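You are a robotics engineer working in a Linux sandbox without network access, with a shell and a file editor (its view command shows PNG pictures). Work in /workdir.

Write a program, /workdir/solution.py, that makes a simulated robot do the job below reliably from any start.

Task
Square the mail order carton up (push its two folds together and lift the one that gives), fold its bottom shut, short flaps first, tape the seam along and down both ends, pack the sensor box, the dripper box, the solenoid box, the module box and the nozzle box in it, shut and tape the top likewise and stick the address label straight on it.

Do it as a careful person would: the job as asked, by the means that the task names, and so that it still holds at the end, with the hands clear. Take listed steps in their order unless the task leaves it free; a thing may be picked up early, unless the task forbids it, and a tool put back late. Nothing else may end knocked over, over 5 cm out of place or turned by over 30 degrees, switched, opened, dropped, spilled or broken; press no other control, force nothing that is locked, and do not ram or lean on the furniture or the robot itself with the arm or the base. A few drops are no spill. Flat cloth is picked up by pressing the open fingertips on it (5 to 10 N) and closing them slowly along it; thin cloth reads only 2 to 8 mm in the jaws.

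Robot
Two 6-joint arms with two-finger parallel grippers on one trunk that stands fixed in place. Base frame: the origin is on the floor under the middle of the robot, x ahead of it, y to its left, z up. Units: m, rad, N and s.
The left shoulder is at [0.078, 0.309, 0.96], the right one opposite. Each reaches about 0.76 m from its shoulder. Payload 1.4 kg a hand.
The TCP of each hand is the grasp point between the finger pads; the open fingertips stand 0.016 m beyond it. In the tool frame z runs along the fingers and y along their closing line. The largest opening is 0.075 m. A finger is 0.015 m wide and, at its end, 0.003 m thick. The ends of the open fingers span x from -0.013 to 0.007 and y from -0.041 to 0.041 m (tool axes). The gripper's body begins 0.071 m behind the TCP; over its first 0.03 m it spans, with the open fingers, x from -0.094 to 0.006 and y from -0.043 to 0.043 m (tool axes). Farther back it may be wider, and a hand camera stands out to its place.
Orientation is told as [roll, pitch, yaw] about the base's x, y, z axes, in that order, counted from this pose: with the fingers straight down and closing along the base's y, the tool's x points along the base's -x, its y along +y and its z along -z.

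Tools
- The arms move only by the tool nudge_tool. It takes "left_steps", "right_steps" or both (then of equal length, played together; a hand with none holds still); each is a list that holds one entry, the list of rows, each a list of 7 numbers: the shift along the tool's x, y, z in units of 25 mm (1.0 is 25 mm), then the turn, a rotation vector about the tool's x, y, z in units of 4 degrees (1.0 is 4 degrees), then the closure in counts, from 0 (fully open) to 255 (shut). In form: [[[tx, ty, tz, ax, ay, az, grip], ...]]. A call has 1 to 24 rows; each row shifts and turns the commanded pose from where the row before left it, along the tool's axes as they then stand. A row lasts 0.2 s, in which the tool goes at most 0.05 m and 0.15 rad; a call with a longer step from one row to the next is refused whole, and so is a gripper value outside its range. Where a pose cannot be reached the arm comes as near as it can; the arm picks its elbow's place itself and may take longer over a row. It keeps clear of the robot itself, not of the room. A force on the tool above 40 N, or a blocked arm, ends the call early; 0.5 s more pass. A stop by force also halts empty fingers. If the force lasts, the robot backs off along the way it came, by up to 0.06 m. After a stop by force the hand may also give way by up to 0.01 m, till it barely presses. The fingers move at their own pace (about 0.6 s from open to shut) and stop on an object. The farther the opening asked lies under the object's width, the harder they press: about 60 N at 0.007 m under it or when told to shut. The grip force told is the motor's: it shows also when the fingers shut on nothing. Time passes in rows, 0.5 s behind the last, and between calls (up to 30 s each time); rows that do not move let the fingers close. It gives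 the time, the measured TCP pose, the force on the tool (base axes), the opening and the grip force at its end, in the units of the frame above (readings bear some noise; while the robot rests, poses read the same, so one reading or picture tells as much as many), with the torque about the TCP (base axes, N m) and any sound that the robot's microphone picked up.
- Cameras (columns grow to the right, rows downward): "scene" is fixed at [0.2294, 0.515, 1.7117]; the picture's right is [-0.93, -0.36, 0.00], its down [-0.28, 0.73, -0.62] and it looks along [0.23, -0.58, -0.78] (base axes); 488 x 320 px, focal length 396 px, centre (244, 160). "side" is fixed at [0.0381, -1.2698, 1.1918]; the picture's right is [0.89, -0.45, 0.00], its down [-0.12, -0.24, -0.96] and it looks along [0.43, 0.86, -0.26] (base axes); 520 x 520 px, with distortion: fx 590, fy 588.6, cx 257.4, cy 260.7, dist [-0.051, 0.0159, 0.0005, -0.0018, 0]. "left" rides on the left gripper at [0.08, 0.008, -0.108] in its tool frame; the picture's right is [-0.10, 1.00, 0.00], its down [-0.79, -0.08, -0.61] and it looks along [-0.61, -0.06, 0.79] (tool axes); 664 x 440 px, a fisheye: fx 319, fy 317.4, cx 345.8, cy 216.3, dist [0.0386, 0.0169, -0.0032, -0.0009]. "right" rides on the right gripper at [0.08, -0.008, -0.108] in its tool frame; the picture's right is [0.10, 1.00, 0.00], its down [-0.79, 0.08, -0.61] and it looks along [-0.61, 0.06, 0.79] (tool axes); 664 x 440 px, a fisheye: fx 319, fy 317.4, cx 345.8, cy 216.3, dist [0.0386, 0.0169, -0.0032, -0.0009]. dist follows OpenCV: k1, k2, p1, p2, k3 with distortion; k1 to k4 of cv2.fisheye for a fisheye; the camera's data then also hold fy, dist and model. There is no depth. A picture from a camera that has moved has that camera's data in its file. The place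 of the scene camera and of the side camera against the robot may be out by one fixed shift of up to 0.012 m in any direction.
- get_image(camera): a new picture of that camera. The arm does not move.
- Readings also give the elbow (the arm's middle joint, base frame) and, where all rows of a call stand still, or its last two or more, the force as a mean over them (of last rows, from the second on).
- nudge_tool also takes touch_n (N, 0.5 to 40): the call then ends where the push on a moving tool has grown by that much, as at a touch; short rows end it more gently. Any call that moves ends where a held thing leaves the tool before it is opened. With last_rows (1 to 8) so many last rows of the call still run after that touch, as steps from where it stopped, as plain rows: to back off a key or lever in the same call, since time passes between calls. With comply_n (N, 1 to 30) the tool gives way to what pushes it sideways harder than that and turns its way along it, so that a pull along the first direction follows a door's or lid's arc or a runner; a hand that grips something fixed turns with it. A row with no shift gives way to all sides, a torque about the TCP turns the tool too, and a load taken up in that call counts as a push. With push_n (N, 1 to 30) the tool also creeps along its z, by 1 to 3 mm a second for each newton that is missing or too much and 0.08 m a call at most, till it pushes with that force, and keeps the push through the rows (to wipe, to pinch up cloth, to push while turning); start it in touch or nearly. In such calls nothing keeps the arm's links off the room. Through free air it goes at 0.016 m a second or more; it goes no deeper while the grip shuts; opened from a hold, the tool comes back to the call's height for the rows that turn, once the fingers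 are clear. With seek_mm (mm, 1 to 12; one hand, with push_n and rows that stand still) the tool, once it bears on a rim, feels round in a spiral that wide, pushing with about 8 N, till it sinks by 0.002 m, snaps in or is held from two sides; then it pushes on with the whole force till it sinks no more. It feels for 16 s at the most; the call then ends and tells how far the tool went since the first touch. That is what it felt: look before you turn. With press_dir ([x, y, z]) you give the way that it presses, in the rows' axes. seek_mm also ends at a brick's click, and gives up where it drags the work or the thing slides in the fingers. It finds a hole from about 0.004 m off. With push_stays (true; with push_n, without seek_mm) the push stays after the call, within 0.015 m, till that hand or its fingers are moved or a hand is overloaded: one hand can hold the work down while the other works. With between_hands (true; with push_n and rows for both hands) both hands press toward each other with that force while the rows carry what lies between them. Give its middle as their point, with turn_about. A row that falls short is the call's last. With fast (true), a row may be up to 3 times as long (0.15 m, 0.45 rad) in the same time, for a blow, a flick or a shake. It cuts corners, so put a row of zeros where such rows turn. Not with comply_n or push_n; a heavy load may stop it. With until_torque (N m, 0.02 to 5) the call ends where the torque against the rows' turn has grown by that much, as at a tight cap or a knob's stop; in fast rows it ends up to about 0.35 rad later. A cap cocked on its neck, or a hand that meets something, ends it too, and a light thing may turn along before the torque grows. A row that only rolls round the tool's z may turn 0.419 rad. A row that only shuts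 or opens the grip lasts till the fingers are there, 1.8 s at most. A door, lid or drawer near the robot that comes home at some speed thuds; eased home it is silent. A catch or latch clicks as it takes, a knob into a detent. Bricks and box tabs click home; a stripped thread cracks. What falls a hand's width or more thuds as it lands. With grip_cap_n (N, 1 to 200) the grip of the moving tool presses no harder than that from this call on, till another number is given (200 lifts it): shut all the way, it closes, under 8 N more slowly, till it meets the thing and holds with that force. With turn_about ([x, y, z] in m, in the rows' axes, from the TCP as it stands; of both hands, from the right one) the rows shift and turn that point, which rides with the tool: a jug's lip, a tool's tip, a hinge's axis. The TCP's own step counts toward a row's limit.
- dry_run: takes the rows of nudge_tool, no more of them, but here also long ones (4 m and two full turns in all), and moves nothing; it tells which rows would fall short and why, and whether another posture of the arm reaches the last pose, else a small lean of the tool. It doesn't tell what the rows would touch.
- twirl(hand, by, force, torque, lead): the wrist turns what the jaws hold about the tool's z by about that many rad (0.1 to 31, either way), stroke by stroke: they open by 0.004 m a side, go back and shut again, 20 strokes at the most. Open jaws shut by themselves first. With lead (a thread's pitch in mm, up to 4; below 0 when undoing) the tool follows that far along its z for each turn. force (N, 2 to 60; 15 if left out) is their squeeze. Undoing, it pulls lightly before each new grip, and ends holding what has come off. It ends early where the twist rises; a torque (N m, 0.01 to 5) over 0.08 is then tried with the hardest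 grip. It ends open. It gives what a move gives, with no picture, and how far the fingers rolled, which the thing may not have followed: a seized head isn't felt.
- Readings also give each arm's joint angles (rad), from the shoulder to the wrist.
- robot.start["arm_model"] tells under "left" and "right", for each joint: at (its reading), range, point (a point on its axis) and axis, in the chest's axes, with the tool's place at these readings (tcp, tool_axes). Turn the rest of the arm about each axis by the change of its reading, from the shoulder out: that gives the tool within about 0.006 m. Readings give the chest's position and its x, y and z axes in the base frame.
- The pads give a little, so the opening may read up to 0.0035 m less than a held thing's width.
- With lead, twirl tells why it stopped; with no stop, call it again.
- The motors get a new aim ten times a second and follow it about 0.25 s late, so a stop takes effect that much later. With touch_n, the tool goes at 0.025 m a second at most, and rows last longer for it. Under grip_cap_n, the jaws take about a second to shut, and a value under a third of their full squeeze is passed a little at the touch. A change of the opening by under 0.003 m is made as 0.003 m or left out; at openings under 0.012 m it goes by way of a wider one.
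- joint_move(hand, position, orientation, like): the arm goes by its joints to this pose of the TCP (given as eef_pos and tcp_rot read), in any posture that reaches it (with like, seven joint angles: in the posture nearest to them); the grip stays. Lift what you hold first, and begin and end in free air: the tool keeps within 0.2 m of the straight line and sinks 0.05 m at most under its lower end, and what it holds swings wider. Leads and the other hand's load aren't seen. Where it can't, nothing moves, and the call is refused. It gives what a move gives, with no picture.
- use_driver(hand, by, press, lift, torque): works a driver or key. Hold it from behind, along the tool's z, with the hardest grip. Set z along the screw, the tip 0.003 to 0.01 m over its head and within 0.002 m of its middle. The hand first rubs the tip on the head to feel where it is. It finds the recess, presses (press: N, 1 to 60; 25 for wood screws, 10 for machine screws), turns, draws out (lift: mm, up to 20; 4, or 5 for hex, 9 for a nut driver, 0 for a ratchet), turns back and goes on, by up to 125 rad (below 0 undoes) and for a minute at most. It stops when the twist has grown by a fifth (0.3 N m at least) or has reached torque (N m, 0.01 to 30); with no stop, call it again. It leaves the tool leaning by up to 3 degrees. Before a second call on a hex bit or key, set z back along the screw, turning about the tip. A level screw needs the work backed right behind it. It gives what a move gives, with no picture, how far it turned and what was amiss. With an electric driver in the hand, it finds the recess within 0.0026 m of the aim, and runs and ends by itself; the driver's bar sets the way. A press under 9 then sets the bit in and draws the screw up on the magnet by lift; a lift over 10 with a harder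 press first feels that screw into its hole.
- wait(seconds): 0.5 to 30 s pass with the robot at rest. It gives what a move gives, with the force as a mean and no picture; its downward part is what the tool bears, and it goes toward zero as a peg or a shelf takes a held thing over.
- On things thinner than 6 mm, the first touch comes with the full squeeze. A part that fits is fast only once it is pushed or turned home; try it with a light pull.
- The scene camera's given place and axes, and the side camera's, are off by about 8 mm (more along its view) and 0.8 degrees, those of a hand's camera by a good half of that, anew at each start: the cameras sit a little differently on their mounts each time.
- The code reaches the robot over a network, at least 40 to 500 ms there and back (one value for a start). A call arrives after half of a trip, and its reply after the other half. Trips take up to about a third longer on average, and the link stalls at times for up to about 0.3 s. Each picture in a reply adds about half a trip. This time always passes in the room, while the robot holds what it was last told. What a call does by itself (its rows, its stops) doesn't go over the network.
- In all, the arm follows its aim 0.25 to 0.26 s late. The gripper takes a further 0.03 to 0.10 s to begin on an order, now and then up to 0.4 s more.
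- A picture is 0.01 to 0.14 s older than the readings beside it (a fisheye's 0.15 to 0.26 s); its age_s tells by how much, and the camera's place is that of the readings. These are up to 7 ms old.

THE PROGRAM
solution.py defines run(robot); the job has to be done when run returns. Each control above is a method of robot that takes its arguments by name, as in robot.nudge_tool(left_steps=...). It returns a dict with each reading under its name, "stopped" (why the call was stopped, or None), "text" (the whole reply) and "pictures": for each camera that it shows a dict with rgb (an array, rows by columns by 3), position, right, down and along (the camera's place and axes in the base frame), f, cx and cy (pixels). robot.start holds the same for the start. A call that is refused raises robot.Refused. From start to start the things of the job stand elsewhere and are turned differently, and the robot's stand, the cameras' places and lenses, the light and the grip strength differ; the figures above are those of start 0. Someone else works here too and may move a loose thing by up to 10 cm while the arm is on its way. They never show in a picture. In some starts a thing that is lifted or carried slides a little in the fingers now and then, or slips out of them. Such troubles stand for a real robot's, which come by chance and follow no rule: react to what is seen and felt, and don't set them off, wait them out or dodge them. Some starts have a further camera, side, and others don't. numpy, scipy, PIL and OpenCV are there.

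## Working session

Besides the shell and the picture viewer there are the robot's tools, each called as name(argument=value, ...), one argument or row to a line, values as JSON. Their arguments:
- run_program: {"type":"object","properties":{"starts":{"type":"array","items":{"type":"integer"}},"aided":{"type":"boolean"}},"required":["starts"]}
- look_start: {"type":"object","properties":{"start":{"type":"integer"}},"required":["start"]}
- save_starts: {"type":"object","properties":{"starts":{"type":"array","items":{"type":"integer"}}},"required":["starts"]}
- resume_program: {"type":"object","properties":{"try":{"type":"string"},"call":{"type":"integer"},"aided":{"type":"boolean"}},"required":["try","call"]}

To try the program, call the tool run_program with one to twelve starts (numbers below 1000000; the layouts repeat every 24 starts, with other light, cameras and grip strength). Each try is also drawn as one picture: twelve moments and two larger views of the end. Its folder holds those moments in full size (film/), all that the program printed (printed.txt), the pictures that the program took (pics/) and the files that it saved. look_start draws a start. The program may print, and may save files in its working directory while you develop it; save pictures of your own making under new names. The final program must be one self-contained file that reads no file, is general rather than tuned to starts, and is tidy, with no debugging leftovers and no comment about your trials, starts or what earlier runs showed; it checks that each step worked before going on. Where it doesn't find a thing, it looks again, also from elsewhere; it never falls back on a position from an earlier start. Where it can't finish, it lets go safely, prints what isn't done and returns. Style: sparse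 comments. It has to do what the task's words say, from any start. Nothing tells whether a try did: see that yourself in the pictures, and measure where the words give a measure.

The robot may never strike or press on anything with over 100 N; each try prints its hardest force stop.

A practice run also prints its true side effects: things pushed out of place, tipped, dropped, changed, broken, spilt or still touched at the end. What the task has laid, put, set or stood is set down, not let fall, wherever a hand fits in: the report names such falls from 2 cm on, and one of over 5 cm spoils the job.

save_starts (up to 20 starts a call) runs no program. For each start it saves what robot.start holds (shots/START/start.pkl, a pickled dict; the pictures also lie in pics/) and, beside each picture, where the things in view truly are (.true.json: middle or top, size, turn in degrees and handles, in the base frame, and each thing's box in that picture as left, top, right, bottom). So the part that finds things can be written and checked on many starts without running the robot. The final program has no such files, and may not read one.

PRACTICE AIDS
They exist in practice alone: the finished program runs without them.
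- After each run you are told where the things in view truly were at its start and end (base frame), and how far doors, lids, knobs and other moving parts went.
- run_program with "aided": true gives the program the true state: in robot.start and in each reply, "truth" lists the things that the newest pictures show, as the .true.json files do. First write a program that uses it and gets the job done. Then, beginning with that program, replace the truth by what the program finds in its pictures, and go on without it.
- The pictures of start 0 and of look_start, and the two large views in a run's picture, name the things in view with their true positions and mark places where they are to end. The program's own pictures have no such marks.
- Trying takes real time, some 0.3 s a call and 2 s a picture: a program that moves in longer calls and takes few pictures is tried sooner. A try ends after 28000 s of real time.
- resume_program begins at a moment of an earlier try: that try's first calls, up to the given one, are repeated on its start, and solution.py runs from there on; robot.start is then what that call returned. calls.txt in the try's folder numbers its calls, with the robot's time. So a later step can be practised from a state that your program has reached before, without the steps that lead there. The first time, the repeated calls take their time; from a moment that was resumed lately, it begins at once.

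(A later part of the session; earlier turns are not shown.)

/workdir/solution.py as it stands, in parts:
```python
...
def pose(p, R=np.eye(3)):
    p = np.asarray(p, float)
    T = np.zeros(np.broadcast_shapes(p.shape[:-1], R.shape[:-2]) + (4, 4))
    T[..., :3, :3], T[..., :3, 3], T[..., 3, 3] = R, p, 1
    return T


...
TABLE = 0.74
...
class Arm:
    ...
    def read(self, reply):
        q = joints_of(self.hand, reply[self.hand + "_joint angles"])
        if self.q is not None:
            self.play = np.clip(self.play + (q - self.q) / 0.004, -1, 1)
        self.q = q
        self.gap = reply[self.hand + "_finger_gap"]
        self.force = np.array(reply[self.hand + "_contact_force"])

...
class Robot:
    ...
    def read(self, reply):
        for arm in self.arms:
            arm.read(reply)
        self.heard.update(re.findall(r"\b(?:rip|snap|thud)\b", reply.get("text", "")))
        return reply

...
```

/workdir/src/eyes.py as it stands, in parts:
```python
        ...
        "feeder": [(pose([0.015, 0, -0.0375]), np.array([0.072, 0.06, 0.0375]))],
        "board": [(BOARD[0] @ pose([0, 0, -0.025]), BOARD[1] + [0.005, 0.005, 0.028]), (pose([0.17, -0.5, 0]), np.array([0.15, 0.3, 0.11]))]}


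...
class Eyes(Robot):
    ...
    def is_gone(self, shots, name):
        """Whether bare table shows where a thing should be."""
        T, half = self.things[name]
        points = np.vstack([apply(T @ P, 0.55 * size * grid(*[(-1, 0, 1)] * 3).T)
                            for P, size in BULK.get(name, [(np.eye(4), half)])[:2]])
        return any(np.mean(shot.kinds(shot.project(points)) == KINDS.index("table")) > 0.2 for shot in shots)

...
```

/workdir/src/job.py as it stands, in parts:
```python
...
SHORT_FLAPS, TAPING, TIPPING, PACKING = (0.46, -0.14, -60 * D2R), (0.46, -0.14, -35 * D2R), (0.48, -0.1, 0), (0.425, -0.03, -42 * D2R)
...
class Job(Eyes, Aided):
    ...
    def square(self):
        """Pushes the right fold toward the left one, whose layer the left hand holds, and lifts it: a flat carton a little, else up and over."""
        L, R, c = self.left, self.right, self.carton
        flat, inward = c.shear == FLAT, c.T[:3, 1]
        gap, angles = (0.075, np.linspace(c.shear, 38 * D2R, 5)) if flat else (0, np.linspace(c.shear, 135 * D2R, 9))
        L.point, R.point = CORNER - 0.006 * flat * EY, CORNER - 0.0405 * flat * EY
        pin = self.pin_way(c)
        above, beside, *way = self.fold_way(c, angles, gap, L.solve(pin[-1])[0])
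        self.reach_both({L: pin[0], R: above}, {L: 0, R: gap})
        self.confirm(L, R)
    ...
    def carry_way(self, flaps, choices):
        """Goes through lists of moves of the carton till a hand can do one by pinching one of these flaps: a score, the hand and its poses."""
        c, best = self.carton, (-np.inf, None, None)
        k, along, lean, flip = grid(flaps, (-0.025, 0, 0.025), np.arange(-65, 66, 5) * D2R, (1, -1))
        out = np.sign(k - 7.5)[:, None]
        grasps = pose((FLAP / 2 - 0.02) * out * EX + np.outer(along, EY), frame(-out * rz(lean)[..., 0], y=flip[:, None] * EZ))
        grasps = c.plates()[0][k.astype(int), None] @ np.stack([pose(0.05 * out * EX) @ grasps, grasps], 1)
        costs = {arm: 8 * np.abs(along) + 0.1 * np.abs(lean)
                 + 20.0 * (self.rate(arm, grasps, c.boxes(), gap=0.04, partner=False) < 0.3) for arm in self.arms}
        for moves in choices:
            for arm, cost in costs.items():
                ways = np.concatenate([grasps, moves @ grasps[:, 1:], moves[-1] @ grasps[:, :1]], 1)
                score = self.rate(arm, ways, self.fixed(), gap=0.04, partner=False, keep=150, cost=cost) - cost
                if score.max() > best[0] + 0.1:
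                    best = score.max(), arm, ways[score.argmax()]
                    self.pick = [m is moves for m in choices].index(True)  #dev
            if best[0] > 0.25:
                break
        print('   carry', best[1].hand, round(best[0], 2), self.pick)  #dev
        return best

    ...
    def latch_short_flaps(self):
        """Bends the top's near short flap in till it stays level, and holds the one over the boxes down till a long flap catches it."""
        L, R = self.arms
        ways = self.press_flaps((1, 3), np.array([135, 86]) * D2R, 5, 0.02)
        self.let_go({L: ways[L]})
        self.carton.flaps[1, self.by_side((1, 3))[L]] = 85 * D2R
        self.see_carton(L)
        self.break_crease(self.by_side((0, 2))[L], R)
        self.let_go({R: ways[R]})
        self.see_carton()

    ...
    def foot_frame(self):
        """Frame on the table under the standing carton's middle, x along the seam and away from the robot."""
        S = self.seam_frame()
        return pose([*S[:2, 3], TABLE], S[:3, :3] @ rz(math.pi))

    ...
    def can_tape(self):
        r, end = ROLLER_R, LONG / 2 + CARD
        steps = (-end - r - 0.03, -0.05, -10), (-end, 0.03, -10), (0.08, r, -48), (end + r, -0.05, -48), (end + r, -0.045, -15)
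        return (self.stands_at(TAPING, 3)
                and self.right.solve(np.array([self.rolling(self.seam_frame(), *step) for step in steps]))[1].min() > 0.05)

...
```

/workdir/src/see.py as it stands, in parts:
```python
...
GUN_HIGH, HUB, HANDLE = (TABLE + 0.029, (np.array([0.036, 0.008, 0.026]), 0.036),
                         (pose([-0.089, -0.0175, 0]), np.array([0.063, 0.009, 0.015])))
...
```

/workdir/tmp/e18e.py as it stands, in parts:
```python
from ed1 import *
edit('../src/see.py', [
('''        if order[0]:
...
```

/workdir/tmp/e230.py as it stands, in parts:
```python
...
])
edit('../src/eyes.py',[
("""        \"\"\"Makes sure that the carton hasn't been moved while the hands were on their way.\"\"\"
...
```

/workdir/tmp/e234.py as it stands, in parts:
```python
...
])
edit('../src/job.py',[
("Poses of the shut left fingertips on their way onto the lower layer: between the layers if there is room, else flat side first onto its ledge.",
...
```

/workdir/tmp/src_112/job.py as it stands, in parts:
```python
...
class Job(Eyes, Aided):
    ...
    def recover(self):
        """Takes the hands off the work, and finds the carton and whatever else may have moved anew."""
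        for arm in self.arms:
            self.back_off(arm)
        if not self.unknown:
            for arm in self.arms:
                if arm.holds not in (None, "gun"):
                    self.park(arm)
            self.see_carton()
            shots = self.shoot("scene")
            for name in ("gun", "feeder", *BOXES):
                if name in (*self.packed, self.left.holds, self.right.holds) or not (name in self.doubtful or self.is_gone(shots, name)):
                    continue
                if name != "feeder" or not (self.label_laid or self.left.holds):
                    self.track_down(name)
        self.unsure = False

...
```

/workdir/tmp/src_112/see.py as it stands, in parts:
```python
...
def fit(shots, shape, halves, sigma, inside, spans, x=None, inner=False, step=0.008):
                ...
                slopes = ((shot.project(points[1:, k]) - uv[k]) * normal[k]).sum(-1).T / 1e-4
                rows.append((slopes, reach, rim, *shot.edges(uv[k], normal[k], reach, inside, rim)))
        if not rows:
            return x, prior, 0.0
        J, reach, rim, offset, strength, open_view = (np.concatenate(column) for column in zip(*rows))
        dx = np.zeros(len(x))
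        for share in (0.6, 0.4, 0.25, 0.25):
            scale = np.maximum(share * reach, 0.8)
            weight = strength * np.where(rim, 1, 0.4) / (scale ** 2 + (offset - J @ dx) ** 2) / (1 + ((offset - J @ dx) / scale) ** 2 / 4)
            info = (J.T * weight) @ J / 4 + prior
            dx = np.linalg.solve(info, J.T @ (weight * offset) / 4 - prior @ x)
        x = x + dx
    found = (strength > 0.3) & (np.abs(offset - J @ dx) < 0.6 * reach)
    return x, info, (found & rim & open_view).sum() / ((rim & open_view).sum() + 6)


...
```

```bash
cd /workdir/tmp && cat > e235.py <<'EOF'
import re
def sub(path,pairs):
    s=open(path).read()
    for old,new in pairs:
        pat=r'\s+'.join(map(re.escape,old.split())); s,n=re.subn(pat,lambda m:new,s); assert n==1,(old,n)
    open(path,'w').write(s)
sub('../src/see.py',[
("weight = strength * np.where(rim, 1, 0.4) / (scale ** 2 + (offset - J @ dx) ** 2) / (1 + ((offset - J @ dx) / scale) ** 2 / 4)",
 "miss = offset - J @ dx\n            weight = strength * np.where(rim, 1, 0.4) / (scale ** 2 + miss ** 2) / (1 + (miss / scale) ** 2 / 4)"),
("GUN_HIGH, HUB, HANDLE = (TABLE + 0.029, (np.array([0.036, 0.008, 0.026]), 0.036), (pose([-0.089, -0.0175, 0]), np.array([0.063, 0.009, 0.015])))",
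 "GUN_HIGH = TABLE + 0.029\nHUB = np.array([0.036, 0.008, 0.026]), 0.036\nHANDLE = pose([-0.089, -0.0175, 0]), np.array([0.063, 0.009, 0.015])"),
])
sub('../src/eyes.py',[
("BOARD[1] + [0.005, 0.005, 0.028]), (pose([0.17","BOARD[1] + [0.005, 0.005, 0.028]),\n                  (pose([0.17"),
])
sub('../src/job.py',[
("Pushes the right fold toward the left one, whose layer the left hand holds, and lifts it: a flat carton a little, else up and over.",
 "Pushes the right fold toward the left one, whose layer the left hand holds, and lifts it.\n\n        A flat carton is lifted a little at first; one that gapes goes up and over.\n        "),
("Goes through lists of moves of the carton till a hand can do one by pinching one of these flaps: a score, the hand and its poses.",
 "Tries lists of the carton's moves till a hand can do one by pinching one of these flaps: score, hand and poses."),
("Bends the top's near short flap in till it stays level, and holds the one over the boxes down till a long flap catches it.",
 "Bends the near short top flap in till it stays level, and holds the far one down till a long flap catches it."),
("if name in (*self.packed, self.left.holds, self.right.holds) or not (name in self.doubtful or self.is_gone(shots, name)):",
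 "lies = name not in (*self.packed, self.left.holds, self.right.holds)\n                if not (lies and (name in self.doubtful or self.is_gone(shots, name))):"),
("""return (("tape the " + name, self.tape) if self.can_tape() else ("slide the carton round", self.herd, self.foot_frame(), TAPING))""",
 """if self.can_tape():\n                return "tape the " + name, self.tape\n            return "slide the carton to tape it", self.herd, self.foot_frame(), TAPING"""),
("""if not self.labelled: return (("stick the label on", self.stick_label) if self.left.holds or self.label_laid else ("take the label", self.take_label)) return None""",
 """if self.labelled:\n            return None\n        if self.left.holds or self.label_laid:\n            return "stick the label on", self.stick_label\n        return "take the label", self.take_label"""),
])
EOF
python3 e235.py && cd .. && ./mk.sh exp24.py && python3 tmp/fake.py 7 && python3 fin.py && python3 tmp/lint.py | head -5; grep -n "slide the carton round" solution.py
```

```text
7
   END t 1299 cpu 29 taped 2 packed 5 gun 1 label 1
unused top ['run']
unused methods []
unread attrs set()
2642 lines; longest 135 over 150: 0 over 130: 29
   # ---------------------------------------------------------------- kinematics
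```

run_program(
  starts=[184,185,186,187,188,189,190,191,192,193,194,195],
)

```text
start 184: the program ran to its end; ended at 1940 s after 892 calls; force stops 0; side effects: none; picture: runs/113_start184/film.png
truly, at the start (base frame, m): mail order carton middle [0.48, -0.045, 0.742], turned -90.0 degrees; sensor box middle [0.536, 0.272, 0.76], turned -73.0 degrees; mail order carton inside top [0.435, -0.045, 0.828], turned -90.0 degrees; dripper box middle [0.669, 0.073, 0.757], turned -47.0 degrees; solenoid box middle [0.408, 0.206, 0.76], turned -150.0 degrees; module box middle [0.475, 0.117, 0.756], turned 7.0 degrees; nozzle box middle [0.451, 0.353, 0.755], turned 1.0 degrees; address label middle [0.655, 0.195, 0.815], turned -90.0 degrees; mail order carton left bottom flap middle [0.39, -0.01, 0.749], turned to 0.0 degrees (shut 90.0, open 0.0); mail order carton front bottom flap middle [0.386, -0.045, 0.742], turned to 0.0 degrees (shut 90.0, open 0.0); mail order carton back bottom flap middle [0.386, -0.215, 0.752], turned to 0.0 degrees (shut 90.0, open 0.0); mail order carton left wall middle [0.48, -0.01, 0.749], turned to 2.0 degrees (shut 90.0, open 0.0); mail order carton right bottom flap middle [0.39, -0.25, 0.745], turned to -0.0 degrees (shut 90.0, open 0.0); mail order carton back wall middle [0.48, -0.215, 0.752], turned to 178.0 degrees (shut 90.0, open 0.0); mail order carton right wall middle [0.48, -0.25, 0.745], turned to 2.0 degrees (shut 90.0, open 0.0); mail order carton left top flap middle [0.57, -0.01, 0.749], turned to 0.0 degrees (shut 90.0, open 0.0)
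truly, at the end (base frame, m): mail order carton middle [0.513, -0.064, 0.792], turned -28.0 degrees; sensor box middle [0.518, -0.203, 0.767], turned -29.0 degrees; mail order carton inside top [0.472, -0.141, 0.748], turned -28.0 degrees; dripper box middle [0.522, -0.204, 0.805], turned -28.0 degrees; solenoid box middle [0.559, -0.147, 0.799], turned 151.0 degrees; module box middle [0.565, -0.152, 0.763], turned 151.0 degrees; nozzle box middle [0.488, -0.111, 0.758], turned -30.0 degrees; address label middle [0.458, -0.177, 0.845], turned -118.0 degrees; red tape gun middle [0.512, -0.465, 0.769], turned 11.0 degrees; mail order carton back wall middle [0.43, -0.217, 0.792], turned to 90.0 degrees (shut 90.0, open 0.0); mail order carton back top flap middle [0.451, -0.179, 0.843], turned to 90.2 degrees (shut 90.0, open 0.0); mail order carton back bottom flap middle [0.451, -0.179, 0.742], turned to 90.0 degrees (shut 90.0, open 0.0); mail order carton left top flap middle [0.402, -0.104, 0.834], turned to 97.0 degrees (shut 90.0, open 0.0); mail order carton right top flap middle [0.541, -0.178, 0.839], turned to 90.0 degrees (shut 90.0, open 0.0)
truly, parts that move: mail order carton left bottom flap turns from 90 (shut) to 0 (open) degrees: 0 at the start, -0.6 to 144.5 on the way, 89.7 at the end; mail order carton front bottom flap turns from 90 (shut) to 0 (open) degrees: 0 at the start, -2.1 to 90.3 on the way, 90 at the end; mail order carton back bottom flap turns from 90 (shut) to 0 (open) degrees: 0 at the start, -2.5 to 90.3 on the way, 90 at the end; mail order carton left wall turns from 90 (shut) to 0 (open) degrees: 2 at the start, 2 to 94 on the way, 90 at the end; mail order carton right bottom flap turns from 90 (shut) to 0 (open) degrees: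 -0 at the start, -0 to 146.2 on the way, 89.7 at the end; mail order carton back wall turns from 90 (shut) to 0 (open) degrees: 178 at the start, 45 to 178 on the way, 90 at the end; mail order carton right wall turns from 90 (shut) to 0 (open) degrees: 2 at the start, 2 to 135 on the way, 90 at the end; mail order carton left top flap turns from 90 (shut) to 0 (open) degrees: 0 at the start, 0 to 161.5 on the way, 97 at the end
The carton is packed, taped and labelled.

start 185: the program ran to its end; ended at 1747 s after 934 calls; force stops 0; side effects: none; picture: runs/113_start185/film.png
truly, at the start (base frame, m): mail order carton middle [0.48, -0.195, 0.742], turned -90.0 degrees; sensor box middle [0.565, 0.118, 0.76], turned -178.0 degrees; mail order carton inside top [0.435, -0.195, 0.828], turned -90.0 degrees; dripper box middle [0.408, 0.2, 0.757], turned -5.0 degrees; solenoid box middle [0.455, 0.027, 0.76], turned 90.0 degrees; module box middle [0.361, 0.03, 0.756], turned -30.0 degrees; nozzle box middle [0.344, 0.11, 0.755], turned 38.0 degrees; address label middle [0.655, 0.045, 0.815], turned -90.0 degrees; mail order carton left bottom flap middle [0.39, -0.16, 0.749], turned to 0.0 degrees (shut 90.0, open 0.0); mail order carton front bottom flap middle [0.386, -0.195, 0.742], turned to 0.0 degrees (shut 90.0, open 0.0); mail order carton left wall middle [0.48, -0.16, 0.749], turned to 2.0 degrees (shut 90.0, open 0.0); mail order carton back bottom flap middle [0.386, -0.365, 0.752], turned to 0.0 degrees (shut 90.0, open 0.0); mail order carton right bottom flap middle [0.39, -0.4, 0.745], turned to -0.0 degrees (shut 90.0, open 0.0); mail order carton left top flap middle [0.57, -0.16, 0.749], turned to 0.0 degrees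 (shut 90.0, open 0.0); mail order carton back wall middle [0.48, -0.365, 0.752], turned to 178.0 degrees (shut 90.0, open 0.0); mail order carton front top flap middle [0.574, -0.195, 0.742], turned to 0.0 degrees (shut 90.0, open 0.0)
truly, at the end (base frame, m): mail order carton middle [0.522, -0.058, 0.792], turned -19.0 degrees; sensor box middle [0.544, -0.192, 0.767], turned 158.0 degrees; mail order carton inside top [0.493, -0.14, 0.748], turned -19.0 degrees; dripper box middle [0.547, -0.192, 0.805], turned -21.0 degrees; solenoid box middle [0.581, -0.135, 0.799], turned 158.0 degrees; module box middle [0.587, -0.137, 0.763], turned -21.0 degrees; nozzle box middle [0.507, -0.108, 0.758], turned -23.0 degrees; address label middle [0.491, -0.17, 0.845], turned -109.0 degrees
truly, parts that move: mail order carton left bottom flap turns from 90 (shut) to 0 (open) degrees: 0 at the start, -2.2 to 146.8 on the way, 89.7 at the end; mail order carton front bottom flap turns from 90 (shut) to 0 (open) degrees: 0 at the start, -0.5 to 90.3 on the way, 90 at the end; mail order carton left wall turns from 90 (shut) to 0 (open) degrees: 2 at the start, 2 to 135 on the way, 90.6 at the end; mail order carton back bottom flap turns from 90 (shut) to 0 (open) degrees: 0 at the start, -2.5 to 90.3 on the way, 90 at the end; mail order carton right bottom flap turns from 90 (shut) to 0 (open) degrees: -0 at the start, -0 to 146.7 on the way, 89.7 at the end; mail order carton left top flap turns from 90 (shut) to 0 (open) degrees: 0 at the start, 0 to 158.8 on the way, 95.1 at the end; mail order carton back wall turns from 90 (shut) to 0 (open) degrees: 178 at the start, 45 to 178 on the way, 89.4 at the end; mail order carton front top flap turns from 90 (shut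) to 0 (open) degrees: 0 at the start, -0.9 to 90.3 on the way, 90.2 at the end
The carton is packed, taped and labelled.

start 186: the program ran to its end; ended at 1698 s after 898 calls; force stops 0; side effects: none; picture: runs/113_start186/film.png
truly, at the start (base frame, m): mail order carton middle [0.47, -0.139, 0.742], turned -77.0 degrees; sensor box middle [0.545, 0.096, 0.76], turned 113.0 degrees; mail order carton inside top [0.427, -0.15, 0.828], turned -77.0 degrees; dripper box middle [0.435, 0.074, 0.757], turned -86.0 degrees; solenoid box middle [0.42, 0.277, 0.76], turned -65.0 degrees; module box middle [0.389, 0.173, 0.756], turned -164.0 degrees; nozzle box middle [0.558, 0.22, 0.755], turned 19.0 degrees; address label middle [0.684, 0.197, 0.815], turned -114.0 degrees; mail order carton left bottom flap middle [0.375, -0.126, 0.749], turned to 0.0 degrees (shut 90.0, open 0.0); mail order carton front bottom flap middle [0.379, -0.161, 0.742], turned to 0.0 degrees (shut 90.0, open 0.0); mail order carton left wall middle [0.462, -0.105, 0.749], turned to 2.0 degrees (shut 90.0, open 0.0); mail order carton back bottom flap middle [0.418, -0.326, 0.752], turned to 0.0 degrees (shut 90.0, open 0.0); mail order carton left top flap middle [0.55, -0.085, 0.749], turned to 0.0 degrees (shut 90.0, open 0.0); mail order carton front top flap middle [0.562, -0.118, 0.742], turned to 0.0 degrees (shut 90.0, open 0.0); mail order carton back wall middle [0.509, -0.305, 0.752], turned to 178.0 degrees (shut 90.0, open 0.0); mail order carton right bottom flap middle [0.429, -0.36, 0.745], turned to -0.0 degrees (shut 90.0, open 0.0)
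truly, at the end (base frame, m): mail order carton middle [0.511, -0.067, 0.792], turned -31.0 degrees; sensor box middle [0.513, -0.211, 0.767], turned 150.0 degrees; mail order carton inside top [0.467, -0.142, 0.748], turned -31.0 degrees; dripper box middle [0.514, -0.206, 0.805], turned -28.0 degrees; solenoid box middle [0.553, -0.15, 0.799], turned -31.0 degrees; module box middle [0.56, -0.16, 0.763], turned 147.0 degrees; nozzle box middle [0.487, -0.117, 0.758], turned -31.0 degrees; address label middle [0.459, -0.177, 0.845], turned -120.0 degrees; mail order carton back wall middle [0.422, -0.217, 0.792], turned to 89.9 degrees (shut 90.0, open 0.0); mail order carton back top flap middle [0.444, -0.179, 0.843], turned to 90.2 degrees (shut 90.0, open 0.0)
truly, parts that move: mail order carton left bottom flap turns from 90 (shut) to 0 (open) degrees: 0 at the start, 0 to 151.7 on the way, 89.7 at the end; mail order carton front bottom flap turns from 90 (shut) to 0 (open) degrees: 0 at the start, -0.3 to 90.3 on the way, 90 at the end; mail order carton left wall turns from 90 (shut) to 0 (open) degrees: 2 at the start, 2 to 108.5 on the way, 90.1 at the end; mail order carton back bottom flap turns from 90 (shut) to 0 (open) degrees: 0 at the start, -2.5 to 90.3 on the way, 90 at the end; mail order carton left top flap turns from 90 (shut) to 0 (open) degrees: 0 at the start, 0 to 159.7 on the way, 95.7 at the end; mail order carton front top flap turns from 90 (shut) to 0 (open) degrees: 0 at the start, -0.7 to 90.3 on the way, 90.3 at the end; mail order carton back wall turns from 90 (shut) to 0 (open) degrees: 178 at the start, 45 to 178 on the way, 89.9 at the end; mail order carton right bottom flap turns from 90 (shut) to 0 (open) degrees: -0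 at the start, -0 to 144.1 on the way, 89.7 at the end
The carton is packed, taped and labelled.

start 187: the program ran to its end; ended at 1632 s after 914 calls; force stops 0; side effects: none; picture: runs/113_start187/film.png
truly, at the start (base frame, m): mail order carton middle [0.413, -0.217, 0.742], turned -93.0 degrees; sensor box middle [0.492, 0.099, 0.76], turned 93.0 degrees; mail order carton inside top [0.368, -0.215, 0.828], turned -93.0 degrees; dripper box middle [0.392, 0.008, 0.757], turned -41.0 degrees; solenoid box middle [0.289, 0.132, 0.76], turned 84.0 degrees; module box middle [0.296, 0.054, 0.756], turned -22.0 degrees; nozzle box middle [0.405, 0.176, 0.755], turned -32.0 degrees; address label middle [0.605, 0.045, 0.815], turned -90.0 degrees; mail order carton left bottom flap middle [0.325, -0.178, 0.749], turned to 0.0 degrees (shut 90.0, open 0.0); mail order carton front bottom flap middle [0.319, -0.212, 0.742], turned to 0.0 degrees (shut 90.0, open 0.0); mail order carton left wall middle [0.415, -0.182, 0.749], turned to 2.0 degrees (shut 90.0, open 0.0); mail order carton back bottom flap middle [0.31, -0.382, 0.752], turned to 0.0 degrees (shut 90.0, open 0.0); mail order carton left top flap middle [0.504, -0.187, 0.749], turned to 0.0 degrees (shut 90.0, open 0.0); mail order carton front top flap middle [0.507, -0.222, 0.742], turned to 0.0 degrees (shut 90.0, open 0.0); mail order carton back wall middle [0.404, -0.387, 0.752], turned to 178.0 degrees (shut 90.0, open 0.0); mail order carton right bottom flap middle [0.313, -0.417, 0.745], turned to -0.0 degrees (shut 90.0, open 0.0)
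truly, at the end (base frame, m): mail order carton middle [0.507, -0.066, 0.792], turned -29.0 degrees; sensor box middle [0.51, -0.204, 0.767], turned -29.0 degrees; mail order carton inside top [0.464, -0.142, 0.748], turned -29.0 degrees; dripper box middle [0.508, -0.204, 0.805], turned -30.0 degrees; solenoid box middle [0.55, -0.152, 0.799], turned 149.0 degrees; module box middle [0.558, -0.153, 0.763], turned -30.0 degrees; nozzle box middle [0.488, -0.113, 0.76], turned -30.0 degrees; address label middle [0.457, -0.172, 0.845], turned -118.0 degrees; red tape gun middle [0.466, -0.616, 0.769], turned 11.0 degrees
truly, parts that move: mail order carton left bottom flap turns from 90 (shut) to 0 (open) degrees: 0 at the start, 0 to 151.6 on the way, 89.7 at the end; mail order carton front bottom flap turns from 90 (shut) to 0 (open) degrees: 0 at the start, -0.8 to 90.3 on the way, 90 at the end; mail order carton left wall turns from 90 (shut) to 0 (open) degrees: 2 at the start, 2 to 135 on the way, 90.5 at the end; mail order carton back bottom flap turns from 90 (shut) to 0 (open) degrees: 0 at the start, -2.5 to 90.3 on the way, 90 at the end; mail order carton left top flap turns from 90 (shut) to 0 (open) degrees: 0 at the start, 0 to 155.9 on the way, 93.4 at the end; mail order carton front top flap turns from 90 (shut) to 0 (open) degrees: 0 at the start, -1.2 to 90.3 on the way, 90.2 at the end; mail order carton back wall turns from 90 (shut) to 0 (open) degrees: 178 at the start, 45 to 178 on the way, 89.5 at the end; mail order carton right bottom flap turns from 90 (shut) to 0 (open) degrees: -0 at the start, -0 to 142.8 on the way, 89.7 at the end
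The carton is packed, taped and labelled.

start 188: the program ran to its end; ended at 1814 s after 1004 calls; force stops 0; side effects: none; picture: runs/113_start188/film.png
truly, at the start (base frame, m): mail order carton middle [0.485, -0.218, 0.742], turned -89.0 degrees; sensor box middle [0.668, 0.179, 0.76], turned -156.0 degrees; mail order carton inside top [0.441, -0.219, 0.828], turned -89.0 degrees; dripper box middle [0.503, -0.02, 0.757], turned -173.0 degrees; solenoid box middle [0.513, 0.19, 0.76], turned 114.0 degrees; module box middle [0.615, 0.036, 0.756], turned -59.0 degrees; nozzle box middle [0.468, 0.082, 0.755], turned -12.0 degrees; address label middle [0.737, 0.06, 0.815], turned -94.0 degrees; mail order carton left bottom flap middle [0.394, -0.185, 0.749], turned to 0.0 degrees (shut 90.0, open 0.0); mail order carton front bottom flap middle [0.391, -0.22, 0.742], turned to 0.0 degrees (shut 90.0, open 0.0); mail order carton left wall middle [0.484, -0.182, 0.749], turned to 2.0 degrees (shut 90.0, open 0.0); mail order carton back bottom flap middle [0.396, -0.39, 0.752], turned to 0.0 degrees (shut 90.0, open 0.0); mail order carton right bottom flap middle [0.4, -0.425, 0.745], turned to -0.0 degrees (shut 90.0, open 0.0); mail order carton back wall middle [0.489, -0.387, 0.752], turned to 178.0 degrees (shut 90.0, open 0.0); mail order carton left top flap middle [0.574, -0.18, 0.749], turned to 0.0 degrees (shut 90.0, open 0.0); mail order carton front top flap middle [0.579, -0.215, 0.742], turned to 0.0 degrees (shut 90.0, open 0.0)
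truly, at the end (base frame, m): mail order carton middle [0.537, -0.092, 0.792], turned -26.0 degrees; sensor box middle [0.55, -0.23, 0.767], turned 155.0 degrees; mail order carton inside top [0.499, -0.17, 0.748], turned -26.0 degrees; dripper box middle [0.552, -0.23, 0.805], turned 154.0 degrees; solenoid box middle [0.586, -0.172, 0.799], turned 154.0 degrees; module box middle [0.594, -0.178, 0.763], turned -28.0 degrees; nozzle box middle [0.517, -0.142, 0.76], turned -24.0 degrees; address label middle [0.49, -0.208, 0.845], turned -115.0 degrees; mail order carton back wall middle [0.46, -0.248, 0.792], turned to 89.4 degrees (shut 90.0, open 0.0); mail order carton back top flap middle [0.479, -0.209, 0.843], turned to 90.2 degrees (shut 90.0, open 0.0); mail order carton left top flap middle [0.427, -0.136, 0.835], turned to 95.6 degrees (shut 90.0, open 0.0); mail order carton back bottom flap middle [0.479, -0.209, 0.742], turned to 90.0 degrees (shut 90.0, open 0.0); mail order carton left wall middle [0.389, -0.117, 0.792], turned to 90.6 degrees (shut 90.0, open 0.0); mail order carton right top flap middle [0.57, -0.204, 0.839], turned to 89.9 degrees (shut 90.0, open 0.0); mail order carton left bottom flap middle [0.427, -0.136, 0.745], turned to 89.7 degrees (shut 90.0, open 0.0); mail order carton front top flap middle [0.518, -0.131, 0.843], turned to 90.2 degrees (shut 90.0, open 0.0)
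truly, parts that move: mail order carton left bottom flap turns from 90 (shut) to 0 (open) degrees: 0 at the start, 0 to 151.3 on the way, 89.7 at the end; mail order carton front bottom flap turns from 90 (shut) to 0 (open) degrees: 0 at the start, -4.5 to 90.3 on the way, 90 at the end; mail order carton left wall turns from 90 (shut) to 0 (open) degrees: 2 at the start, 2 to 108.6 on the way, 90.6 at the end; mail order carton back bottom flap turns from 90 (shut) to 0 (open) degrees: 0 at the start, -3.6 to 90.3 on the way, 90 at the end; mail order carton right bottom flap turns from 90 (shut) to 0 (open) degrees: -0 at the start, -0.1 to 141.1 on the way, 89.7 at the end; mail order carton back wall turns from 90 (shut) to 0 (open) degrees: 178 at the start, 45 to 178 on the way, 89.4 at the end; mail order carton left top flap turns from 90 (shut) to 0 (open) degrees: 0 at the start, 0 to 159.8 on the way, 95.6 at the end; mail order carton front top flap turns from 90 (shut) to 0 (open) degrees: 0 at the start, -0.5 to 90.3 on the way, 90.2 at the end
Couldn't pack the nozzle box: the nozzle isn't where it was
The carton is packed, taped and labelled.

start 189: the program ran to its end; ended at 1804 s after 952 calls; force stops 0; side effects: none; picture: runs/113_start189/film.png
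truly, at the start (base frame, m): mail order carton middle [0.505, -0.225, 0.742], turned -82.0 degrees; sensor box middle [0.581, -0.017, 0.76], turned 136.0 degrees; mail order carton inside top [0.461, -0.231, 0.828], turned -82.0 degrees; dripper box middle [0.478, 0.028, 0.757], turned -122.0 degrees; solenoid box middle [0.408, 0.195, 0.76], turned 45.0 degrees; module box middle [0.386, -0.059, 0.756], turned 149.0 degrees; nozzle box middle [0.574, 0.182, 0.755], turned 130.0 degrees; address label middle [0.698, 0.026, 0.815], turned -89.0 degrees; mail order carton left bottom flap middle [0.411, -0.203, 0.749], turned to 0.0 degrees (shut 90.0, open 0.0); mail order carton front bottom flap middle [0.412, -0.238, 0.742], turned to 0.0 degrees (shut 90.0, open 0.0); mail order carton left wall middle [0.5, -0.19, 0.749], turned to 2.0 degrees (shut 90.0, open 0.0); mail order carton back bottom flap middle [0.436, -0.407, 0.752], turned to 0.0 degrees (shut 90.0, open 0.0); mail order carton right bottom flap middle [0.445, -0.441, 0.745], turned to -0.0 degrees (shut 90.0, open 0.0); mail order carton left top flap middle [0.589, -0.177, 0.749], turned to 0.0 degrees (shut 90.0, open 0.0); mail order carton back wall middle [0.529, -0.393, 0.752], turned to 178.0 degrees (shut 90.0, open 0.0); mail order carton front top flap middle [0.598, -0.212, 0.742], turned to 0.0 degrees (shut 90.0, open 0.0)
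truly, at the end (base frame, m): mail order carton middle [0.513, -0.082, 0.792], turned -22.0 degrees; sensor box middle [0.533, -0.217, 0.767], turned 157.0 degrees; mail order carton inside top [0.481, -0.163, 0.748], turned -22.0 degrees; dripper box middle [0.545, -0.221, 0.805], turned 158.0 degrees; solenoid box middle [0.572, -0.16, 0.799], turned -23.0 degrees; module box middle [0.576, -0.165, 0.763], turned 155.0 degrees; nozzle box middle [0.495, -0.134, 0.758], turned 158.0 degrees; address label middle [0.477, -0.196, 0.845], turned -111.0 degrees; mail order carton back wall middle [0.447, -0.243, 0.792], turned to 89.6 degrees (shut 90.0, open 0.0); mail order carton back top flap middle [0.463, -0.203, 0.843], turned to 90.2 degrees (shut 90.0, open 0.0); mail order carton left top flap middle [0.407, -0.134, 0.835], turned to 95.5 degrees (shut 90.0, open 0.0); mail order carton back bottom flap middle [0.463, -0.203, 0.742], turned to 90.0 degrees (shut 90.0, open 0.0); mail order carton left wall middle [0.367, -0.117, 0.792], turned to 90.4 degrees (shut 90.0, open 0.0); mail order carton right top flap middle [0.553, -0.191, 0.839], turned to 90.0 degrees (shut 90.0, open 0.0); mail order carton left bottom flap middle [0.407, -0.134, 0.745], turned to 89.7 degrees (shut 90.0, open 0.0); mail order carton front top flap middle [0.497, -0.122, 0.843], turned to 90.2 degrees (shut 90.0, open 0.0)
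truly, parts that move: mail order carton left bottom flap turns from 90 (shut) to 0 (open) degrees: 0 at the start, -1.3 to 150.8 on the way, 89.7 at the end; mail order carton front bottom flap turns from 90 (shut) to 0 (open) degrees: 0 at the start, -2.2 to 90.3 on the way, 90 at the end; mail order carton left wall turns from 90 (shut) to 0 (open) degrees: 2 at the start, 2 to 135 on the way, 90.4 at the end; mail order carton back bottom flap turns from 90 (shut) to 0 (open) degrees: 0 at the start, -2.5 to 90.3 on the way, 90 at the end; mail order carton right bottom flap turns from 90 (shut) to 0 (open) degrees: -0 at the start, -0 to 146.6 on the way, 89.7 at the end; mail order carton left top flap turns from 90 (shut) to 0 (open) degrees: 0 at the start, 0 to 159 on the way, 95.5 at the end; mail order carton back wall turns from 90 (shut) to 0 (open) degrees: 178 at the start, 45 to 178 on the way, 89.6 at the end; mail order carton front top flap turns from 90 (shut) to 0 (open) degrees: 0 at the start, -1.2 to 90.3 on the way, 90.2 at the end
Couldn't make room: the dripper isn't where it was
The carton is packed, taped and labelled.

start 190: the program ran to its end; ended at 2330 s after 1178 calls; force stops 2, the hardest at 40 N; side effects: none; picture: runs/113_start190/film.png
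truly, at the start (base frame, m): mail order carton middle [0.497, -0.266, 0.742], turned -83.0 degrees; sensor box middle [0.388, 0.049, 0.76], turned -180.0 degrees; mail order carton inside top [0.452, -0.272, 0.828], turned -83.0 degrees; dripper box middle [0.478, 0.036, 0.757], turned 78.0 degrees; solenoid box middle [0.473, 0.162, 0.76], turned 76.0 degrees; module box middle [0.538, -0.092, 0.756], turned -154.0 degrees; nozzle box middle [0.407, -0.071, 0.755], turned 1.0 degrees; address label middle [0.705, -0.073, 0.815], turned -68.0 degrees; mail order carton left bottom flap middle [0.403, -0.243, 0.749], turned to 0.0 degrees (shut 90.0, open 0.0); mail order carton front bottom flap middle [0.404, -0.278, 0.742], turned to 0.0 degrees (shut 90.0, open 0.0); mail order carton left wall middle [0.492, -0.231, 0.749], turned to 2.0 degrees (shut 90.0, open 0.0); mail order carton back bottom flap middle [0.425, -0.447, 0.752], turned to 0.0 degrees (shut 90.0, open 0.0); mail order carton left top flap middle [0.581, -0.22, 0.749], turned to 0.0 degrees (shut 90.0, open 0.0); mail order carton front top flap middle [0.59, -0.254, 0.742], turned to 0.0 degrees (shut 90.0, open 0.0); mail order carton back wall middle [0.518, -0.435, 0.752], turned to 178.0 degrees (shut 90.0, open 0.0); mail order carton right bottom flap middle [0.433, -0.481, 0.745], turned to -0.0 degrees (shut 90.0, open 0.0)
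truly, at the end (base frame, m): mail order carton middle [0.517, -0.149, 0.792], turned -28.0 degrees; sensor box middle [0.525, -0.288, 0.767], turned 149.0 degrees; mail order carton inside top [0.476, -0.225, 0.748], turned -28.0 degrees; dripper box middle [0.523, -0.284, 0.805], turned -30.0 degrees; solenoid box middle [0.565, -0.236, 0.799], turned 149.0 degrees; module box middle [0.569, -0.236, 0.763], turned 150.0 degrees; nozzle box middle [0.494, -0.198, 0.758], turned -29.0 degrees; address label middle [0.472, -0.258, 0.845], turned -118.0 degrees; mail order carton back wall middle [0.434, -0.301, 0.792], turned to 89.8 degrees (shut 90.0, open 0.0); mail order carton back top flap middle [0.454, -0.263, 0.843], turned to 90.1 degrees (shut 90.0, open 0.0); mail order carton left top flap middle [0.406, -0.187, 0.836], turned to 94.0 degrees (shut 90.0, open 0.0)
truly, parts that move: mail order carton left bottom flap turns from 90 (shut) to 0 (open) degrees: 0 at the start, 0 to 153.1 on the way, 89.7 at the end; mail order carton front bottom flap turns from 90 (shut) to 0 (open) degrees: 0 at the start, -1.7 to 90.3 on the way, 90 at the end; mail order carton left wall turns from 90 (shut) to 0 (open) degrees: 2 at the start, 2 to 94.2 on the way, 90.2 at the end; mail order carton back bottom flap turns from 90 (shut) to 0 (open) degrees: 0 at the start, -2.5 to 90.3 on the way, 90 at the end; mail order carton left top flap turns from 90 (shut) to 0 (open) degrees: 0 at the start, 0 to 156.3 on the way, 94 at the end; mail order carton front top flap turns from 90 (shut) to 0 (open) degrees: 0 at the start, 0 to 90.3 on the way, 90.2 at the end; mail order carton back wall turns from 90 (shut) to 0 (open) degrees: 178 at the start, 45 to 178 on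 the way, 89.8 at the end; mail order carton right bottom flap turns from 90 (shut) to 0 (open) degrees: -0 at the start, -0 to 146.3 on the way, 89.7 at the end
Couldn't slide the flat carton into reach: a move was stopped
Couldn't pack the solenoid box: the solenoid isn't where it was
Couldn't tape the top: the tape doesn't show all along the seam and down both ends
Couldn't tape the top: the tape doesn't show all along the seam and down both ends
Couldn't stick the label on: a move was stopped
The carton is packed, taped and labelled.

start 191: the program ran to its end; ended at 1890 s after 985 calls; force stops 0; side effects: none; picture: runs/113_start191/film.png
truly, at the start (base frame, m): mail order carton middle [0.37, -0.184, 0.742], turned -72.0 degrees; sensor box middle [0.532, -0.014, 0.76], turned -76.0 degrees; mail order carton inside top [0.327, -0.198, 0.828], turned -72.0 degrees; dripper box middle [0.436, 0.042, 0.757], turned -114.0 degrees; solenoid box middle [0.335, 0.169, 0.76], turned 33.0 degrees; module box middle [0.323, 0.05, 0.756], turned 47.0 degrees; nozzle box middle [0.51, 0.172, 0.755], turned 47.0 degrees; address label middle [0.646, 0.041, 0.815], turned -58.0 degrees; mail order carton left bottom flap middle [0.273, -0.179, 0.749], turned to 0.0 degrees (shut 90.0, open 0.0); mail order carton left wall middle [0.359, -0.151, 0.749], turned to 2.0 degrees (shut 90.0, open 0.0); mail order carton front bottom flap middle [0.28, -0.213, 0.742], turned to 0.0 degrees (shut 90.0, open 0.0); mail order carton left top flap middle [0.444, -0.123, 0.749], turned to 0.0 degrees (shut 90.0, open 0.0); mail order carton front top flap middle [0.459, -0.156, 0.742], turned to 0.0 degrees (shut 90.0, open 0.0); mail order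 carton back bottom flap middle [0.333, -0.375, 0.752], turned to 0.0 degrees (shut 90.0, open 0.0); mail order carton back wall middle [0.422, -0.346, 0.752], turned to 178.0 degrees (shut 90.0, open 0.0); mail order carton back top flap middle [0.511, -0.317, 0.752], turned to 0.0 degrees (shut 90.0, open 0.0)
truly, at the end (base frame, m): mail order carton middle [0.502, -0.12, 0.792], turned -26.0 degrees; sensor box middle [0.515, -0.257, 0.767], turned -26.0 degrees; mail order carton inside top [0.465, -0.198, 0.748], turned -26.0 degrees; dripper box middle [0.518, -0.261, 0.805], turned -25.0 degrees; solenoid box middle [0.554, -0.207, 0.799], turned -26.0 degrees; module box middle [0.56, -0.206, 0.763], turned 153.0 degrees; nozzle box middle [0.482, -0.171, 0.758], turned 156.0 degrees; address label middle [0.458, -0.235, 0.845], turned -116.0 degrees; mail order carton back wall middle [0.427, -0.276, 0.792], turned to 90.0 degrees (shut 90.0, open 0.0); mail order carton back top flap middle [0.446, -0.237, 0.843], turned to 90.2 degrees (shut 90.0, open 0.0); red tape gun middle [0.465, -0.563, 0.769], turned 28.0 degrees; mail order carton left top flap middle [0.394, -0.164, 0.835], turned to 95.6 degrees (shut 90.0, open 0.0); mail order carton back bottom flap middle [0.446, -0.237, 0.742], turned to 90.0 degrees (shut 90.0, open 0.0); mail order carton left wall middle [0.355, -0.145, 0.792], turned to 90.0 degrees (shut 90.0, open 0.0); mail order carton front top flap middle [0.484, -0.159, 0.843], turned to 90.2 degrees (shut 90.0, open 0.0); mail order carton left bottom flap middle [0.394, -0.164, 0.745], turned to 89.7 degrees (shut 90.0, open 0.0)
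truly, parts that move: mail order carton left bottom flap turns from 90 (shut) to 0 (open) degrees: 0 at the start, 0 to 149.9 on the way, 89.7 at the end; mail order carton left wall turns from 90 (shut) to 0 (open) degrees: 2 at the start, 2 to 94.2 on the way, 90 at the end; mail order carton front bottom flap turns from 90 (shut) to 0 (open) degrees: 0 at the start, -0.5 to 90.3 on the way, 90 at the end; mail order carton left top flap turns from 90 (shut) to 0 (open) degrees: 0 at the start, 0 to 159.5 on the way, 95.6 at the end; mail order carton front top flap turns from 90 (shut) to 0 (open) degrees: 0 at the start, -0.2 to 90.3 on the way, 90.2 at the end; mail order carton back bottom flap turns from 90 (shut) to 0 (open) degrees: 0 at the start, -2.6 to 90.3 on the way, 90 at the end; mail order carton back wall turns from 90 (shut) to 0 (open) degrees: 178 at the start, 45 to 178 on the way, 90 at the end; mail order carton back top flap turns from 90 (shut) to 0 (open) degrees: 0 at the start, -2.5 to 90.3 on the way, 90.2 at the end
Couldn't pack the dripper box: a move was stopped
Couldn't tape the top: a move was stopped
The carton is packed, taped and labelled.

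start 192: the program ran to its end; ended at 1684 s after 921 calls; force stops 0; side effects: none; picture: runs/113_start192/film.png
truly, at the start (base frame, m): mail order carton middle [0.53, -0.195, 0.742], turned -90.0 degrees; sensor box middle [0.725, -0.097, 0.76], turned -152.0 degrees; mail order carton inside top [0.485, -0.195, 0.828], turned -90.0 degrees; dripper box middle [0.408, 0.034, 0.757], turned 169.0 degrees; solenoid box middle [0.668, 0.163, 0.76], turned 23.0 degrees; module box middle [0.424, 0.176, 0.756], turned -95.0 degrees; nozzle box middle [0.62, -0.018, 0.755], turned 13.0 degrees; address label middle [0.705, 0.045, 0.815], turned -90.0 degrees; mail order carton front bottom flap middle [0.436, -0.195, 0.742], turned to 0.0 degrees (shut 90.0, open 0.0); mail order carton left bottom flap middle [0.44, -0.16, 0.749], turned to 0.0 degrees (shut 90.0, open 0.0); mail order carton back bottom flap middle [0.436, -0.365, 0.752], turned to 0.0 degrees (shut 90.0, open 0.0); mail order carton left wall middle [0.53, -0.16, 0.749], turned to 2.0 degrees (shut 90.0, open 0.0); mail order carton right bottom flap middle [0.44, -0.4, 0.745], turned to -0.0 degrees (shut 90.0, open 0.0); mail order carton back wall middle [0.53, -0.365, 0.752], turned to 178.0 degrees (shut 90.0, open 0.0); mail order carton right wall middle [0.53, -0.4, 0.745], turned to 2.0 degrees (shut 90.0, open 0.0); mail order carton left top flap middle [0.62, -0.16, 0.749], turned to 0.0 degrees (shut 90.0, open 0.0)
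truly, at the end (base frame, m): mail order carton middle [0.511, -0.073, 0.792], turned -33.0 degrees; sensor box middle [0.509, -0.218, 0.767], turned 148.0 degrees; mail order carton inside top [0.465, -0.146, 0.748], turned -33.0 degrees; dripper box middle [0.507, -0.212, 0.805], turned 149.0 degrees; solenoid box middle [0.557, -0.162, 0.799], turned 145.0 degrees; module box middle [0.558, -0.166, 0.763], turned -33.0 degrees; nozzle box middle [0.482, -0.118, 0.758], turned -34.0 degrees; address label middle [0.454, -0.177, 0.845], turned -122.0 degrees; mail order carton back wall middle [0.417, -0.219, 0.792], turned to 89.9 degrees (shut 90.0, open 0.0); mail order carton back top flap middle [0.441, -0.183, 0.843], turned to 90.2 degrees (shut 90.0, open 0.0); red tape gun middle [0.567, -0.614, 0.769], turned 9.0 degrees
truly, parts that move: mail order carton front bottom flap turns from 90 (shut) to 0 (open) degrees: 0 at the start, -0.5 to 90.4 on the way, 90 at the end; mail order carton left bottom flap turns from 90 (shut) to 0 (open) degrees: 0 at the start, 0 to 154.7 on the way, 89.7 at the end; mail order carton back bottom flap turns from 90 (shut) to 0 (open) degrees: 0 at the start, -2.5 to 90.4 on the way, 90 at the end; mail order carton left wall turns from 90 (shut) to 0 (open) degrees: 2 at the start, 2 to 94.6 on the way, 90.1 at the end; mail order carton right bottom flap turns from 90 (shut) to 0 (open) degrees: -0 at the start, -0 to 142.5 on the way, 89.7 at the end; mail order carton back wall turns from 90 (shut) to 0 (open) degrees: 178 at the start, 45 to 178 on the way, 89.9 at the end; mail order carton right wall turns from 90 (shut) to 0 (open) degrees: 2 at the start, 2 to 135 on the way, 90.1 at the end; mail order carton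 left top flap turns from 90 (shut) to 0 (open) degrees: 0 at the start, 0 to 153.4 on the way, 91.7 at the end
The carton is packed, taped and labelled.

start 193: the program ran to its end; ended at 1668 s after 923 calls; force stops 0; side effects: none; picture: runs/113_start193/film.png
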